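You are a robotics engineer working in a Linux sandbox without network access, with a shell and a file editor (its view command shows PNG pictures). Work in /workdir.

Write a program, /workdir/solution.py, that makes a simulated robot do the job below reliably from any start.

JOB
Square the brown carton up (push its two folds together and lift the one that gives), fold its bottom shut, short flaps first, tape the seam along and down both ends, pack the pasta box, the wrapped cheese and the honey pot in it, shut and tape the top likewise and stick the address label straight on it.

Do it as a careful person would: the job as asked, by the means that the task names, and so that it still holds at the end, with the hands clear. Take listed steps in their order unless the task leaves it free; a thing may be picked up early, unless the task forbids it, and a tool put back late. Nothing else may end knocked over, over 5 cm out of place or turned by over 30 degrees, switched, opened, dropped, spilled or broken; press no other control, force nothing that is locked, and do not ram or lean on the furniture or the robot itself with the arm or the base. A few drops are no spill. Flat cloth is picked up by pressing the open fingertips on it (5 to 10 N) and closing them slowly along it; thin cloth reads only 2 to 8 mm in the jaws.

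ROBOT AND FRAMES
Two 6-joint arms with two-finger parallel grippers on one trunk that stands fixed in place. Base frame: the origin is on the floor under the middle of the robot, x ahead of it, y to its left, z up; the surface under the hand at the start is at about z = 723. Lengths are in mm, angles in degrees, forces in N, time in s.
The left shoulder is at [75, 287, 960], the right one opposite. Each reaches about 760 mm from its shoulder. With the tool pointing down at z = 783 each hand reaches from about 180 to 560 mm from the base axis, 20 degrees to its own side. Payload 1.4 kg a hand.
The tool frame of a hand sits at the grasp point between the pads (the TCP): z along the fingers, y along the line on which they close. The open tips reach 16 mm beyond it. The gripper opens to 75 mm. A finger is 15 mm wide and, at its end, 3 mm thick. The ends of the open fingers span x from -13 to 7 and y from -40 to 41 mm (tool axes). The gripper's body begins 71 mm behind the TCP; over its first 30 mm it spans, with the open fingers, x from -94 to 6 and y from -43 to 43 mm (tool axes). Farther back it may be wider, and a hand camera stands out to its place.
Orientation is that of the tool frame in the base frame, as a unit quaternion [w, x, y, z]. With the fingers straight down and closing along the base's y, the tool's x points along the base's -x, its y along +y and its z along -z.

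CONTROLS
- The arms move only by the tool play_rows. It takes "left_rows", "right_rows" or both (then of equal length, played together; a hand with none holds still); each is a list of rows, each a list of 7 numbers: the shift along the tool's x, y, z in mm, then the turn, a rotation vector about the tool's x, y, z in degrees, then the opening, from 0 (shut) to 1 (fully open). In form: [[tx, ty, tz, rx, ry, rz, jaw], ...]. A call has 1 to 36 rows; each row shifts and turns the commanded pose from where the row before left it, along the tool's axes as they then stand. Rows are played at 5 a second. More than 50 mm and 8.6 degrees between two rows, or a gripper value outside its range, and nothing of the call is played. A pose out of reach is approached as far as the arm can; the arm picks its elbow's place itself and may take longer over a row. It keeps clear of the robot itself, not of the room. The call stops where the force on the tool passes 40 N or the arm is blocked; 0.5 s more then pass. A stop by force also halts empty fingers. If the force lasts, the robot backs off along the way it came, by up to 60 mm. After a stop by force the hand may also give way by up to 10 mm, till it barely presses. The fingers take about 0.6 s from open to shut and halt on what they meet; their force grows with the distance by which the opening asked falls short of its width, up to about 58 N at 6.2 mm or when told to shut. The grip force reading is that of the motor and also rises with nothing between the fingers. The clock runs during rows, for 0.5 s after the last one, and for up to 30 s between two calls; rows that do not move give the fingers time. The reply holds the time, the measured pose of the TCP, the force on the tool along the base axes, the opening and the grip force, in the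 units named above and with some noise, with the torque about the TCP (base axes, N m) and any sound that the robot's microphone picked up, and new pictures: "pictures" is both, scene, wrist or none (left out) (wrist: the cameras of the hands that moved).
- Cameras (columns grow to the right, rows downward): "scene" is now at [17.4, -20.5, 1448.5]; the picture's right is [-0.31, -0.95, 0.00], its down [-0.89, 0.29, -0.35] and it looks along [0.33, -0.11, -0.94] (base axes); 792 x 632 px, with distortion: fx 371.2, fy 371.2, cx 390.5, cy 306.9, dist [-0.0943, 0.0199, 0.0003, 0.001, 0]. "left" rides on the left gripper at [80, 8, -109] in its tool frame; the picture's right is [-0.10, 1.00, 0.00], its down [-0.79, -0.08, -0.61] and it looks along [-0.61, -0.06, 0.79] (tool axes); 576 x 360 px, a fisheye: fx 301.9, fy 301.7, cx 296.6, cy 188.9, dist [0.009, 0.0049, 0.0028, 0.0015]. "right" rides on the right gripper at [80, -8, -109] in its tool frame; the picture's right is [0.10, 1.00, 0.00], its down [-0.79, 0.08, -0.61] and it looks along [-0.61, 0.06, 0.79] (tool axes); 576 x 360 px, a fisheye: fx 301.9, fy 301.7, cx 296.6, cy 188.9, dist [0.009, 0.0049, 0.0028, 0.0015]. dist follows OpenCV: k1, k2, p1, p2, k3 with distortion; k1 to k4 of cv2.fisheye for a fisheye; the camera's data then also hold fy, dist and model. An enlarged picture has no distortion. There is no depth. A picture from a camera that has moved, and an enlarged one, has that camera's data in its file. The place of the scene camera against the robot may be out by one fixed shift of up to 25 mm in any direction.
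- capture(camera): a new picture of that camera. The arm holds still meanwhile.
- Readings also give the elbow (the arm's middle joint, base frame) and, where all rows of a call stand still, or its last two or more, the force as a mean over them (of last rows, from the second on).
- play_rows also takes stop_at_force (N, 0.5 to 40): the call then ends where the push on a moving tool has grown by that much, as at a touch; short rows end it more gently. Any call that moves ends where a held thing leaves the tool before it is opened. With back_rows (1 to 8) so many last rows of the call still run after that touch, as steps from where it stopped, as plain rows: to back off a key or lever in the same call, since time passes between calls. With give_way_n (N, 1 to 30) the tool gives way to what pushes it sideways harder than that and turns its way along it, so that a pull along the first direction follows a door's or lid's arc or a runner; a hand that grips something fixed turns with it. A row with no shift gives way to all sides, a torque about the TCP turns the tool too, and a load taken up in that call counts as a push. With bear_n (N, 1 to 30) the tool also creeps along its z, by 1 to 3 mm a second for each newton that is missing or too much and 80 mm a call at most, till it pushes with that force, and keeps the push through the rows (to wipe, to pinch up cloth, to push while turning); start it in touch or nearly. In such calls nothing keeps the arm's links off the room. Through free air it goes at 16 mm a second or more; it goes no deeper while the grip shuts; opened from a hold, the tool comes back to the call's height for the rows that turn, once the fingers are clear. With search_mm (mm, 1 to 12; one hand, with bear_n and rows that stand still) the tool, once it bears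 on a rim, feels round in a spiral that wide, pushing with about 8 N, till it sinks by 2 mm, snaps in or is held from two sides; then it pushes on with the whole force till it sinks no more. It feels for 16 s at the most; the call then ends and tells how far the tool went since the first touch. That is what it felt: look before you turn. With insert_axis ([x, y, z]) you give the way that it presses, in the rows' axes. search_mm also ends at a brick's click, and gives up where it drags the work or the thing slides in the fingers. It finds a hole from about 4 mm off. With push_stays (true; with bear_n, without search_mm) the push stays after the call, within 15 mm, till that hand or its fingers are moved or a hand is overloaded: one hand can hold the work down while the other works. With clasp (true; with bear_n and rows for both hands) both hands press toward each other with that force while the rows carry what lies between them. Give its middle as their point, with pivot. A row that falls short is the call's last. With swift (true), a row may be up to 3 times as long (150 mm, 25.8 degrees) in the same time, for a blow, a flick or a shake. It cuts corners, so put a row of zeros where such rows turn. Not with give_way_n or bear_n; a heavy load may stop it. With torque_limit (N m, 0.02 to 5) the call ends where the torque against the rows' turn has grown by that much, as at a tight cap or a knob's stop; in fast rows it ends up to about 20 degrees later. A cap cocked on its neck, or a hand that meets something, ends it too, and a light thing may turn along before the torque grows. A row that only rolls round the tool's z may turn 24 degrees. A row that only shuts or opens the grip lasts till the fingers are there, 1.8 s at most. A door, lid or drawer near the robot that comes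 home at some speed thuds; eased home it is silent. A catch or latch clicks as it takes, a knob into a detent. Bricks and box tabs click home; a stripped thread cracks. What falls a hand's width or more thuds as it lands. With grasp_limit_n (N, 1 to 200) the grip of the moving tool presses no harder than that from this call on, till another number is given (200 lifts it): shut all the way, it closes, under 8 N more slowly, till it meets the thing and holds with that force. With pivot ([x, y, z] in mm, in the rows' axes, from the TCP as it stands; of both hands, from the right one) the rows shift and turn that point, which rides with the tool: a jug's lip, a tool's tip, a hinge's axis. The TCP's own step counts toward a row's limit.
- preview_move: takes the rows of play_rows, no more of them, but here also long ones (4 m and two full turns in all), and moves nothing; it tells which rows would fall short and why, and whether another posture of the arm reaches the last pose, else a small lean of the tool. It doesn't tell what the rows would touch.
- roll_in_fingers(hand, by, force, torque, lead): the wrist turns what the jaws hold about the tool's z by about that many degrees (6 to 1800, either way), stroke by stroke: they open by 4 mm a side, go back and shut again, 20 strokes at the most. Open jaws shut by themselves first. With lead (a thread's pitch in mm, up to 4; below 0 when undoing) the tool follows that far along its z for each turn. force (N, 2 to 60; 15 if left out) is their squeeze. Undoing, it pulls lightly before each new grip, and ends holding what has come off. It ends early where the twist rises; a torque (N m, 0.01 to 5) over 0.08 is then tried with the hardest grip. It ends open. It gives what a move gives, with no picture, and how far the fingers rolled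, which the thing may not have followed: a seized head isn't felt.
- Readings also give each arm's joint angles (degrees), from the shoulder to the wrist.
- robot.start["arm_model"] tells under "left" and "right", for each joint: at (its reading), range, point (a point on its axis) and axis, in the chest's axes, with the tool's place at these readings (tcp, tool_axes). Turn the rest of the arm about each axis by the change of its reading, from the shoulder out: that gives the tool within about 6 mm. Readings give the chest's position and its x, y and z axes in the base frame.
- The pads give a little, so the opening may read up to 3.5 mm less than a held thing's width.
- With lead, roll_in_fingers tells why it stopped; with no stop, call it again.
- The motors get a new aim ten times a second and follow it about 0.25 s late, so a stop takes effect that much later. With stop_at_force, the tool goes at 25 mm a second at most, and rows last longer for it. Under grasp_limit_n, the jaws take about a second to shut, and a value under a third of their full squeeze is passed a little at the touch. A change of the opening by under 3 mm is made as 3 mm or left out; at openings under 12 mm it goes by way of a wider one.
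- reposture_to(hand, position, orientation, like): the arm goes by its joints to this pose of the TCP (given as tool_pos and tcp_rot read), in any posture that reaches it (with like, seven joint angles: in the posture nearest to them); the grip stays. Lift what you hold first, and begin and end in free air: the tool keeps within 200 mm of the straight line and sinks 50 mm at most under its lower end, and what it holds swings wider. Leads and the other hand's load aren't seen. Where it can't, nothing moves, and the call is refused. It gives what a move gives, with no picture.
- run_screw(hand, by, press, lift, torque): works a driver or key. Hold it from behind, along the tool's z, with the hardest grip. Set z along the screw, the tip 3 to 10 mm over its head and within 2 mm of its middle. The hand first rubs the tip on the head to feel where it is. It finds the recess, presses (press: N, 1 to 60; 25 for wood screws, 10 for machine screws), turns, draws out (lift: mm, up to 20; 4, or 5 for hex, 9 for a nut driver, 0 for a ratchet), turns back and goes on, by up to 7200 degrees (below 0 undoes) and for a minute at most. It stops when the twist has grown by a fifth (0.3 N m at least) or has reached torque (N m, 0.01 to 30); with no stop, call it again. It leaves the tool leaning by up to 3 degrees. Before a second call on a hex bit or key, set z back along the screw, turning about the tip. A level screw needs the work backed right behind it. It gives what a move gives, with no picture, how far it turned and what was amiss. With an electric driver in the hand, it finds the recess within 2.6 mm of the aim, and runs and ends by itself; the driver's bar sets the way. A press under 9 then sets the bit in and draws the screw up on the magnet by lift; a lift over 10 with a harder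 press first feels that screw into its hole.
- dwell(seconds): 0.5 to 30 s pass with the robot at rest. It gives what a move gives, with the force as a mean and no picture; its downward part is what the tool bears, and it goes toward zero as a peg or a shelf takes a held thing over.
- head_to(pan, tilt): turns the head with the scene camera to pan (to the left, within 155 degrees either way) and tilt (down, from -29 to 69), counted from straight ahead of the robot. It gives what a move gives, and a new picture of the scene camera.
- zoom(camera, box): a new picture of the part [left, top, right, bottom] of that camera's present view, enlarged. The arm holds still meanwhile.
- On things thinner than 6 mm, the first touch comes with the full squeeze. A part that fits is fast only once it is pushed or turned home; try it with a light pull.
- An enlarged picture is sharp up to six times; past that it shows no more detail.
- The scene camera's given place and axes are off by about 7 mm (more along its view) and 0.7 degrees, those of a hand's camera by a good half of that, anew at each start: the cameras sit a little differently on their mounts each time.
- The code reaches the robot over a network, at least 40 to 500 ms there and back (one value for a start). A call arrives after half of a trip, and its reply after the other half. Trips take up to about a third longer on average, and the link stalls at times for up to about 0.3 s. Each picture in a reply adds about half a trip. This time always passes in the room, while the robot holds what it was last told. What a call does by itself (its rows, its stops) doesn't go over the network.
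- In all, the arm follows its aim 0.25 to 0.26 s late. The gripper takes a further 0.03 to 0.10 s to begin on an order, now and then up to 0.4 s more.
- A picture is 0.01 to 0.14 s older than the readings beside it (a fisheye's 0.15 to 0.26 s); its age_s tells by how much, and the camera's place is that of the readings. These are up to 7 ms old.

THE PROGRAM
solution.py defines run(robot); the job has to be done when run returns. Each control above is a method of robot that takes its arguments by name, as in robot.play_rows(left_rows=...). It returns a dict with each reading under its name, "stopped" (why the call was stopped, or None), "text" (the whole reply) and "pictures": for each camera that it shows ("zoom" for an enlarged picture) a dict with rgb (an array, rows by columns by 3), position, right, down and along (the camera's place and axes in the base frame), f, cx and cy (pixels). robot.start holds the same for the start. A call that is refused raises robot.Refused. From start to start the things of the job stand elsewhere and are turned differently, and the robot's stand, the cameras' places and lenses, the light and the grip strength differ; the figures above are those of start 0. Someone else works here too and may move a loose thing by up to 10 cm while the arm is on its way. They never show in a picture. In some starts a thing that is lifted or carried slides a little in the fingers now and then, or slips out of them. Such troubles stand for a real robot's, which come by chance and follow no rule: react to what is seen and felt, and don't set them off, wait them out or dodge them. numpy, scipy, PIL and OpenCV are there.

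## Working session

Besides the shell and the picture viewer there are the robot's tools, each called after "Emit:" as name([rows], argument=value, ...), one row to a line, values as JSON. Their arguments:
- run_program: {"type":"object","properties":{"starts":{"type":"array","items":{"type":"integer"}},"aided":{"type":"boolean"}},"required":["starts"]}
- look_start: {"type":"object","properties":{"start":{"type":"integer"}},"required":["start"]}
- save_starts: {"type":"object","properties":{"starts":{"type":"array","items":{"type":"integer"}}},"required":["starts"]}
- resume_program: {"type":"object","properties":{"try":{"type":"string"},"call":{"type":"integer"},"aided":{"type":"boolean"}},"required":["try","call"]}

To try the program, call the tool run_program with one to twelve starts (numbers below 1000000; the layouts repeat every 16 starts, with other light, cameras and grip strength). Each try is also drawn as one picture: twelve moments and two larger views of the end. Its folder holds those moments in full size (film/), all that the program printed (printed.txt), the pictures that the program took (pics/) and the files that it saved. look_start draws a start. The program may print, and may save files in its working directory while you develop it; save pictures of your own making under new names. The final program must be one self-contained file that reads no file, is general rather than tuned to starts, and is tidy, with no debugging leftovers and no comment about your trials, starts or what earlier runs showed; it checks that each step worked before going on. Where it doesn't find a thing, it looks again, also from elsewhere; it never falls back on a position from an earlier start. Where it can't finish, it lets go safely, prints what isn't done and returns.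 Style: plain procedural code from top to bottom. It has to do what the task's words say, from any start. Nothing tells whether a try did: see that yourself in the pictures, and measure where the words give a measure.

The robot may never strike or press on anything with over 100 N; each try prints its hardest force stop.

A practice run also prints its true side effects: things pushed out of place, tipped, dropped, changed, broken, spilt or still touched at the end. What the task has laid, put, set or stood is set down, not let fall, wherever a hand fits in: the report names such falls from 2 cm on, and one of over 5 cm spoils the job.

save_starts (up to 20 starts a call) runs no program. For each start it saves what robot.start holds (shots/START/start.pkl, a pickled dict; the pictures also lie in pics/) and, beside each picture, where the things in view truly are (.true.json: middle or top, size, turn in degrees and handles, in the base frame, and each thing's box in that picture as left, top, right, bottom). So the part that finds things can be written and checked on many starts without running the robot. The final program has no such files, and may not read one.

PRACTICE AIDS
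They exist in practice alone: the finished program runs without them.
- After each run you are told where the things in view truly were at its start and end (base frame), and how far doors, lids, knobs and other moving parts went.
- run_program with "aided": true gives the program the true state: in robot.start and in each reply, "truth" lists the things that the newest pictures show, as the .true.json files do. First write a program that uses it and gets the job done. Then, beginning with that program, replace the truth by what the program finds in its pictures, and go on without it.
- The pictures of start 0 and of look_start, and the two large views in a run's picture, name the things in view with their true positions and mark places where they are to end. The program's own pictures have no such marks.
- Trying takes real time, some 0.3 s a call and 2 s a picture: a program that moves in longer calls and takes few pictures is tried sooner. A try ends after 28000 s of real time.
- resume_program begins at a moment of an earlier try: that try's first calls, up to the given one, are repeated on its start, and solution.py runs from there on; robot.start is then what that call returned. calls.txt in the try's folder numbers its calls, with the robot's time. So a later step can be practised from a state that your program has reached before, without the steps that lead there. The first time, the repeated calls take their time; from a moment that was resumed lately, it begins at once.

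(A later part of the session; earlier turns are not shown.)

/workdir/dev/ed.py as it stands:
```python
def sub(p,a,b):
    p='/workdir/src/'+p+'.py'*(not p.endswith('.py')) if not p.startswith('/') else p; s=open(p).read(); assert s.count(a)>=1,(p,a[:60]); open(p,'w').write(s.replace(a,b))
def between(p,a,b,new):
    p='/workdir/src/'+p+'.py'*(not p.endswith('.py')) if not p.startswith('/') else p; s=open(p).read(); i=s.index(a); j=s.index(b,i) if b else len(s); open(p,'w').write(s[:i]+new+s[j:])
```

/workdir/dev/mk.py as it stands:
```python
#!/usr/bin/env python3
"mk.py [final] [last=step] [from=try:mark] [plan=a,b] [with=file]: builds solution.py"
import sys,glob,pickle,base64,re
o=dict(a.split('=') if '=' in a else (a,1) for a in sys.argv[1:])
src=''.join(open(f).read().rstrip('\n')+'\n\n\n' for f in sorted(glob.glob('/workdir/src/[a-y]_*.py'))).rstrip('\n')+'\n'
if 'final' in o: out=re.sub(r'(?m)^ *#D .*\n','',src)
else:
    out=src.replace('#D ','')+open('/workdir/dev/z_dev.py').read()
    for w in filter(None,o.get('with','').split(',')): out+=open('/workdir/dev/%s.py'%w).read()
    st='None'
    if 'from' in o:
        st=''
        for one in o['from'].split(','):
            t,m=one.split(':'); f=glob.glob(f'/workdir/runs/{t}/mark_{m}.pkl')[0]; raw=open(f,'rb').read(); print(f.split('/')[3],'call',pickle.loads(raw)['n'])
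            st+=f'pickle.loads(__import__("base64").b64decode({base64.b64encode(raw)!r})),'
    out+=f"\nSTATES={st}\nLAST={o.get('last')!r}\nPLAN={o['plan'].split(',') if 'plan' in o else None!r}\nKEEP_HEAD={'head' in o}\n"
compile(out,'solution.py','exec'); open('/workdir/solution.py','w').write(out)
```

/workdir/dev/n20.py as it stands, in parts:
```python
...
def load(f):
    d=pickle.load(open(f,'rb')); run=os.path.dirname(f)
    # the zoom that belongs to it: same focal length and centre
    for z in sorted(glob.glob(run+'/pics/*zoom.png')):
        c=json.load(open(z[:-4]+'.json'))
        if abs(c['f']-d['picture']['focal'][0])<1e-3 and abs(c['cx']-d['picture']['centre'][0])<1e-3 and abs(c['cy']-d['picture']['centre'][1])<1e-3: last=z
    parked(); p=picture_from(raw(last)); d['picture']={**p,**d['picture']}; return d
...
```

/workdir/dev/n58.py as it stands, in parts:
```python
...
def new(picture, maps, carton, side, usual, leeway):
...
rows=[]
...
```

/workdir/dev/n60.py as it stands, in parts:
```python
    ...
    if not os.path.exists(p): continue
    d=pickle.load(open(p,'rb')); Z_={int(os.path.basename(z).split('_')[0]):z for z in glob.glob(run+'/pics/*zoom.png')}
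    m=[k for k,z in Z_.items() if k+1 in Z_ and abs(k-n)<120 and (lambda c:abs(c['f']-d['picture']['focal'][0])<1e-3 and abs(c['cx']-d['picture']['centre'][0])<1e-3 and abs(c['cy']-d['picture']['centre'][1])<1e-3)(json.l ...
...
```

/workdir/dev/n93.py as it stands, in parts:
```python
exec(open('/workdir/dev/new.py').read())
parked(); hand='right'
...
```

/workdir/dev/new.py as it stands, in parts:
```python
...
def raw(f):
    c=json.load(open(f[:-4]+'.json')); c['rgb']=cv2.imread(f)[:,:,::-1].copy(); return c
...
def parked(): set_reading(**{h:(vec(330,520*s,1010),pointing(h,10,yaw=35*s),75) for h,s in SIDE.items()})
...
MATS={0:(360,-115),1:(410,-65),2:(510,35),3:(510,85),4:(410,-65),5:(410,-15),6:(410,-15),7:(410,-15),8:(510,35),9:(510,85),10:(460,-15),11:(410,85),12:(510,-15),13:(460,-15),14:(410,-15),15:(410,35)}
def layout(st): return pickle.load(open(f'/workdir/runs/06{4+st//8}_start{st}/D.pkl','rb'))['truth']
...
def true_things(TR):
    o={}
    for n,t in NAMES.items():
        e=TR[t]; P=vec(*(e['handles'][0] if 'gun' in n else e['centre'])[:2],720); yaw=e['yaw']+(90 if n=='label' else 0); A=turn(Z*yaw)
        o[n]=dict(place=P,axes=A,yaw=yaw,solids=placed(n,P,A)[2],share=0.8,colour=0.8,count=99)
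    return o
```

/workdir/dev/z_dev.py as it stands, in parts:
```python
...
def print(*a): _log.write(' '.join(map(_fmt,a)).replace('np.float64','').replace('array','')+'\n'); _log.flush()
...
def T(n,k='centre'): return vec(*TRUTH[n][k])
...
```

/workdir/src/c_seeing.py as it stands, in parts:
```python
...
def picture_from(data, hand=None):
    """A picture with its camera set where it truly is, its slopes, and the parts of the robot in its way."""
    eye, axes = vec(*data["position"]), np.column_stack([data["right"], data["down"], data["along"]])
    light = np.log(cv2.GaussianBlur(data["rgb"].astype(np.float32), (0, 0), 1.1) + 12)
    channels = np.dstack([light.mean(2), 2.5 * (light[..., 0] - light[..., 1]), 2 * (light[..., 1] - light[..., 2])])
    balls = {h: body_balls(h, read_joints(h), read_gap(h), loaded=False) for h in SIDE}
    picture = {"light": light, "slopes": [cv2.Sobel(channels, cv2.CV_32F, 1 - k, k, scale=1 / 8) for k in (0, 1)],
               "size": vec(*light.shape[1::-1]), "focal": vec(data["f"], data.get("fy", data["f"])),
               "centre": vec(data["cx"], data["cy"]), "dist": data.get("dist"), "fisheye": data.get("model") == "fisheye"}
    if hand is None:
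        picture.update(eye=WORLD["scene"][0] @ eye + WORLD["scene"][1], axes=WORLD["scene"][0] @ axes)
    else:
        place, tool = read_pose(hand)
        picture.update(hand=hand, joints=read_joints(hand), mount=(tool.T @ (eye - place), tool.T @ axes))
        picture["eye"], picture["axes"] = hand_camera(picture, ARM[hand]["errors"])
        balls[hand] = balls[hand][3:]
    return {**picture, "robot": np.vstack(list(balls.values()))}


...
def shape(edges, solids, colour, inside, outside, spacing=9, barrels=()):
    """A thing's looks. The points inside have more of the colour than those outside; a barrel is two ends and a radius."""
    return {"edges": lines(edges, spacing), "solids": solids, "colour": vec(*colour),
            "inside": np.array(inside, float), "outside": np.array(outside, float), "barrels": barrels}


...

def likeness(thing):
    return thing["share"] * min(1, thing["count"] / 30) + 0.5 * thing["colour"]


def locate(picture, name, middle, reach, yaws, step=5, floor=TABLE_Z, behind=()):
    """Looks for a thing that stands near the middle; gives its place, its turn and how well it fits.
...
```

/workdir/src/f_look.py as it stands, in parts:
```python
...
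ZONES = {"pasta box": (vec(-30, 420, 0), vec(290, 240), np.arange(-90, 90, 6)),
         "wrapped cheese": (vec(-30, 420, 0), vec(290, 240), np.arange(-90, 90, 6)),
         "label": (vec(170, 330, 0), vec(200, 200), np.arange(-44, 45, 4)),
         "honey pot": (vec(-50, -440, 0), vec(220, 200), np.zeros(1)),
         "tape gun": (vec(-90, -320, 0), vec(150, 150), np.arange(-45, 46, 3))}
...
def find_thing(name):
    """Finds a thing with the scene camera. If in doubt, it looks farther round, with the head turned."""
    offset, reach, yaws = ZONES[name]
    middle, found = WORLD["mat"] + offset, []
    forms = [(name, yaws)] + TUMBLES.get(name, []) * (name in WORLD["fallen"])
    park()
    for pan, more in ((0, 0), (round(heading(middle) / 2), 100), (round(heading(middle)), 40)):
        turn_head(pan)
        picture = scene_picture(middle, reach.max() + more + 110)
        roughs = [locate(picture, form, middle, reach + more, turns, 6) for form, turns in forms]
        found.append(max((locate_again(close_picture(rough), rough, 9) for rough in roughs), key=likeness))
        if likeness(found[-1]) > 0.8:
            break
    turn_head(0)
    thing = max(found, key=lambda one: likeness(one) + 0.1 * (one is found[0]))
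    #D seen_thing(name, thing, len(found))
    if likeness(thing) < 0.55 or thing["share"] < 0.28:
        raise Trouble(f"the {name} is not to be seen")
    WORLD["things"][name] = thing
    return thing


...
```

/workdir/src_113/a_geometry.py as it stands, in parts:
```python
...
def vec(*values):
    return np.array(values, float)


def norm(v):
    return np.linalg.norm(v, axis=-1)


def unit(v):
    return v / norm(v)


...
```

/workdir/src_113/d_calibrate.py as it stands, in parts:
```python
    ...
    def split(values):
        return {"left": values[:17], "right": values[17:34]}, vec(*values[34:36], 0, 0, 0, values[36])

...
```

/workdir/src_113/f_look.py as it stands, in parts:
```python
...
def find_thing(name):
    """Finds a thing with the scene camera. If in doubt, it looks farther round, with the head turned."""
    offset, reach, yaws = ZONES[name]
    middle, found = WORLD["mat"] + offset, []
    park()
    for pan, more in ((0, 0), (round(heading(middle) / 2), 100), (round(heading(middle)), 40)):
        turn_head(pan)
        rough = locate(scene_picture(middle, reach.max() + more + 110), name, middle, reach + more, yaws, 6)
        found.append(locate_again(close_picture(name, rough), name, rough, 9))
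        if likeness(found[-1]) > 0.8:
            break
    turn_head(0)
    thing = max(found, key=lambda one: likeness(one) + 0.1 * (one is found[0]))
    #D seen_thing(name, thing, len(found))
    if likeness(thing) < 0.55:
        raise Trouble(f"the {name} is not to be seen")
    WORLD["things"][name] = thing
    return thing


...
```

```bash
cd /workdir && grep -H -B3 -A4 "saw honey p 3" runs/104_start49/log.txt runs/107_start61/log.txt | cut -c6-170 | head -30; ls runs/107_start61/*honey* runs/104_start49/*honey*
```

```text
104_start49/log.txt-  saw pasta b 1 [475. 379.] -25 err [9. 1.] 0 0.79 0.91 111
104_start49/log.txt-  saw wrapped 1 [322. 286.] -74 err [9. 1.] -0 0.59 0.91 82
104_start49/log.txt-  saw label 1 [643. 182.] 2 err [ 9. -2.] -1 0.62 0.83 105
104_start49/log.txt:  saw honey p 3 [ 267. -485.] 0 err [-10.  34.] 0 0.31 0.78 51
104_start49/log.txt-  saw tape gu 1 [ 318. -394.] 0 err [ 6. -2.] -0 0.77 0.30 118
104_start49/log.txt-MARK survey 70 t 125 19:33
104_start49/log.txt-  flat [ 381.  -110.1] 19.1 0.86 0.59 158
104_start49/log.txt-  folds 40 {'left': (([10., 25.,  0.]), 25), 'right': (([10., 15.,  0.]), 3)}

104_start49/log.txt-  low #726 [ 1.  1. -1.] [ 3. -4.  5.] 49.9 ('true', ([  1.,  20., -26.]), 0, 0) | [399. -20. 776.] yaw 11 wall 91 B 90 90 90 90 T -3 -1 -28 -28
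104_start49/log.txt-  carton #730 [406. -21. 776.] yaw 11 sh 1 [ -2.  -3. -27. -28.] 0.79 0.79 c1.00 | [399. -20. 776.] yaw 11 wall 91 B 90 90 90 90 T -2 -1 -28 -28
104_start49/log.txt-  inside wrapped cheese [ -0.5  20.1 -43. ] -0.0 0.61 0.84 82 ('true', ([  1.,  20., -26.]), 0, 0)
104_start49/log.txt:  saw honey p 3 [ 267. -485.] 0 err [-10.  34.] 0 0.34 0.79 51
104_start49/log.txt-  grasp honey pot 0 46 0 5.1
104_start49/log.txt-  saw honey p 0 [ 279. -501.] 0 err [ 2. 18.] 0 0.12 0.45 50
104_start49/log.txt-     shift [ 12.7 -15.7   0. ]
104_start49/log.txt:  saw honey p 3 [ 282. -520.] 0 err [ 5. -1.] 0 0.68 0.20 51
104_start49/log.txt-  grasp honey pot 0 46 0 18.0
104_start49/log.txt-  saw honey p 0 [ 281. -522.] 0 err [ 4. -3.] 0 0.65 0.75 50
104_start49/log.txt-     shift [-0.6 -1.6  0. ]
104_start49/log.txt-  down [-2.  2.  1.]

107_start61/log.txt-  saw pasta b 1 [478. 286.] -93 err [ 7. -0.] -1 0.71 0.68 111
107_start61/log.txt-  saw wrapped 1 [347. 290.] 23 err [6. 1.] -0 0.56 1.00 82
107_start61/log.txt-  saw label 1 [587. 299.] -1 err [ 7. -1.] -1 0.61 0.84 105
107_start61/log.txt:  saw honey p 3 [ 348. -397.] 0 err [-27.  34.] -0 0.27 0.86 51
107_start61/log.txt-  saw tape gu 1 [ 365. -337.] 0 err [ 0. -0.] -0 0.80 0.26 118
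107_start61/log.txt-MARK survey 72 t 145 20:54
107_start61/log.txt-  flat [459.  -15.7] -0.6 0.92 0.73 158
107_start61/log.txt-  folds -10 {'left': (([ 30.,  15., -25.]), 6), 'right': (([30., 15.,  0.]), 8)}
runs/104_start49/s743_honeypot.jpg
runs/104_start49/s756_honeypot.jpg
runs/107_start61/s435_honeypot.jpg
```

```bash
cd /workdir && python3 - <<'E'
exec(open('dev/ed.py').read())
sub('f_look','if likeness(thing) < 0.55 or thing["share"] < 0.28:','if likeness(thing) < 0.55:')
sub('c_seeing','''def likeness(thing):
    return thing["share"] * min(1, thing["count"] / 30) + 0.5 * thing["colour"]''','''def likeness(thing):
    """How well a thing was found; its colour counts only as far as its edges back it."""
    edges = thing["share"] * min(1, thing["count"] / 30)
    return edges + min(0.5 * thing["colour"], edges)''')
E
cat > dev/n94.py <<'E'
exec(open('/workdir/dev/new.py').read())
parked(); name=sys.argv[1]; rows=[]
for run in sorted(glob.glob('/workdir/runs/10[479]_start*')+glob.glob('/workdir/runs/111_start*')):
    st=int(run.split('start')[1]); T=true_things(layout(st%16)); P=T[name]['place']; mat=vec(*MATS[st%16],723); off,reach,yaws=ZONES[name]; mid=mat+off; res=[]
    for z in sorted(glob.glob(run+'/pics/*zoom.png'))[:26]:
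        c=json.load(open(z[:-4]+'.json')); ray=unit(vec(*c['along'])+0); w=c.get('width') or 0
        pic=None; eye=vec(*c['position']); A=np.column_stack([c['right'],c['down'],c['along']]); s=(mid-eye)@A; uv=vec(c['cx'],c['cy'])+c['f']*s[:2]/s[2]
        d=raw(z); size=vec(*d['rgb'].shape[1::-1]); half=size.min()/2*s[2]/c['f']
        if not(250<half<480 and norm(uv-size/2)<0.3*size.min()): continue
        pic=picture_from(d); t=locate(pic,name,mid,reach,yaws,6); res.append('%.0f:%.2f+%.2f'%(norm((t['place']-P)[:2]),t['share'],t['colour'])+('!!' if norm((t['place']-P)[:2])>25 else ''))
    rows.append(run.split('/')[-1].replace('start','')+' '+' '.join(res))
print(' | '.join(rows))
E
python3 dev/n94.py 'honey pot' | fold -w 220
```

```text
104_32 6:0.76+0.40 6:0.77+0.41 156:0.20+0.16!! | 104_34 26:0.73+0.69!! 26:0.73+0.69!! 25:0.73+0.69!! | 104_36 16:0.80+0.58 16:0.80+0.64 | 104_38 4:0.67+0.67 4:0.67+0.69 | 104_39 16:0.78+0.56 16:0.78+0.57 | 104_40 2:0.79+
0.59 2:0.77+0.61 2:0.77+0.60 | 104_42 25:0.78+0.53 25:0.76+0.52!! 25:0.76+0.52!! | 104_43 20:0.74+0.60 20:0.71+0.59 | 104_44 25:0.82+0.57!! 25:0.82+0.57!! | 104_45 18:0.80+0.73 18:0.79+0.69 | 104_47 18:0.71+0.73 18:0.73+
0.74 18:0.74+0.73 | 104_49 20:0.65+0.21 13:0.60+0.21 40:0.53+0.87!! 20:0.67+0.20 220:0.27+0.51!! | 107_48 7:0.75+0.46 7:0.77+0.46 | 107_50 16:0.81+0.59 16:0.81+0.58 | 107_51 14:0.76+0.82 14:0.73+0.82 248:0.23+0.52!! | 10
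7_52 15:0.73+0.53 15:0.77+0.54 | 107_53 12:0.63+0.18 78:0.36+0.84!! 69:0.34+0.85!! 12:0.64+0.18 | 107_54 28:0.77+0.61!! 28:0.77+0.63!! | 107_55 13:0.73+0.63 13:0.69+0.65 | 107_56 17:0.74+0.70 17:0.77+0.69 17:0.77+0.69 | 
107_57 15:0.76+0.74 15:0.76+0.78 15:0.76+0.78 | 107_61 3:0.53+0.17 8:0.57+0.20 12:0.62+0.25 3:0.57+0.18 | 107_62 21:0.57+0.65 23:0.54+0.62 | 107_63 23:0.71+0.39 23:0.68+0.39 22:0.69+0.38 | 109_64 25:0.67+0.52 24:0.69+0.5
3 | 109_65 16:0.69+0.59 16:0.71+0.61 | 109_66 18:0.68+0.66 18:0.66+0.72 | 109_67 12:0.82+0.44 12:0.80+0.45 | 109_68 20:0.80+0.63 20:0.78+0.63 20:0.79+0.62 | 109_69 14:0.79+0.70 15:0.78+0.72 | 109_72 21:0.73+0.68 22:0.76+
0.66 | 109_73 28:0.75+0.35!! 28:0.74+0.35!! 28:0.73+0.35!! | 109_74 17:0.76+0.64 17:0.76+0.62 | 109_75 19:0.75+0.68 19:0.72+0.67 19:0.71+0.68 | 109_76 20:0.81+0.68 20:0.77+0.68 20:0.74+0.69 | 109_77 9:0.77+0.64 9:0.77+0.
65 | 111_80 15:0.78+0.49 15:0.82+0.50 15:0.84+0.51 | 111_81 14:0.72+0.62 14:0.74+0.61 14:0.71+0.61 | 111_83 6:0.75+0.70 6:0.76+0.70 | 111_84 12:0.80+0.54 12:0.80+0.54 | 111_86 21:0.77+0.32 21:0.76+0.32 21:0.76+0.32 | 111
_87 16:0.74+0.36 16:0.79+0.36 16:0.79+0.35 | 111_88 18:0.82+0.67 18:0.79+0.68 18:0.79+0.68 | 111_89 39:0.69+0.54!! 38:0.69+0.55!! 38:0.69+0.55!! | 111_90 19:0.69+0.32 18:0.70+0.35 19:0.67+0.32 | 111_91 29:0.68+0.60!! 28:
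0.67+0.61!! | 111_94 11:0.69+0.56 11:0.69+0.58 11:0.68+0.58 | 111_95 31:0.70+0.30!! 26:0.72+0.34!! 30:0.74+0.31!!
```

```bash
cd /workdir && for n in 'pasta box' 'wrapped cheese' 'tape gun' 'label'; do python3 dev/n94.py "$n" | tr '|' '\n' | awk '{split($2,a,"[:+!]"); if (a[1]>40 || a[2]<0.45) printf "%s %s; ", $1, $2}'; echo "<- $n"; done; python3 dev/mk.py
```

```text
<- pasta box
<- wrapped cheese
Still running in the background as job /tmp/bash_jobs.1000/096ee7f6a02b (pid 21860).
```

```bash
cat /tmp/bash_jobs.1000/096ee7f6a02b/stdout | cut -c1-600; tail -4 /workdir/solution.py
```

```text
<- pasta box
<- wrapped cheese
<- tape gun
<- label
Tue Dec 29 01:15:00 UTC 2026
STATES=None
LAST=None
PLAN=None
KEEP_HEAD=False
```

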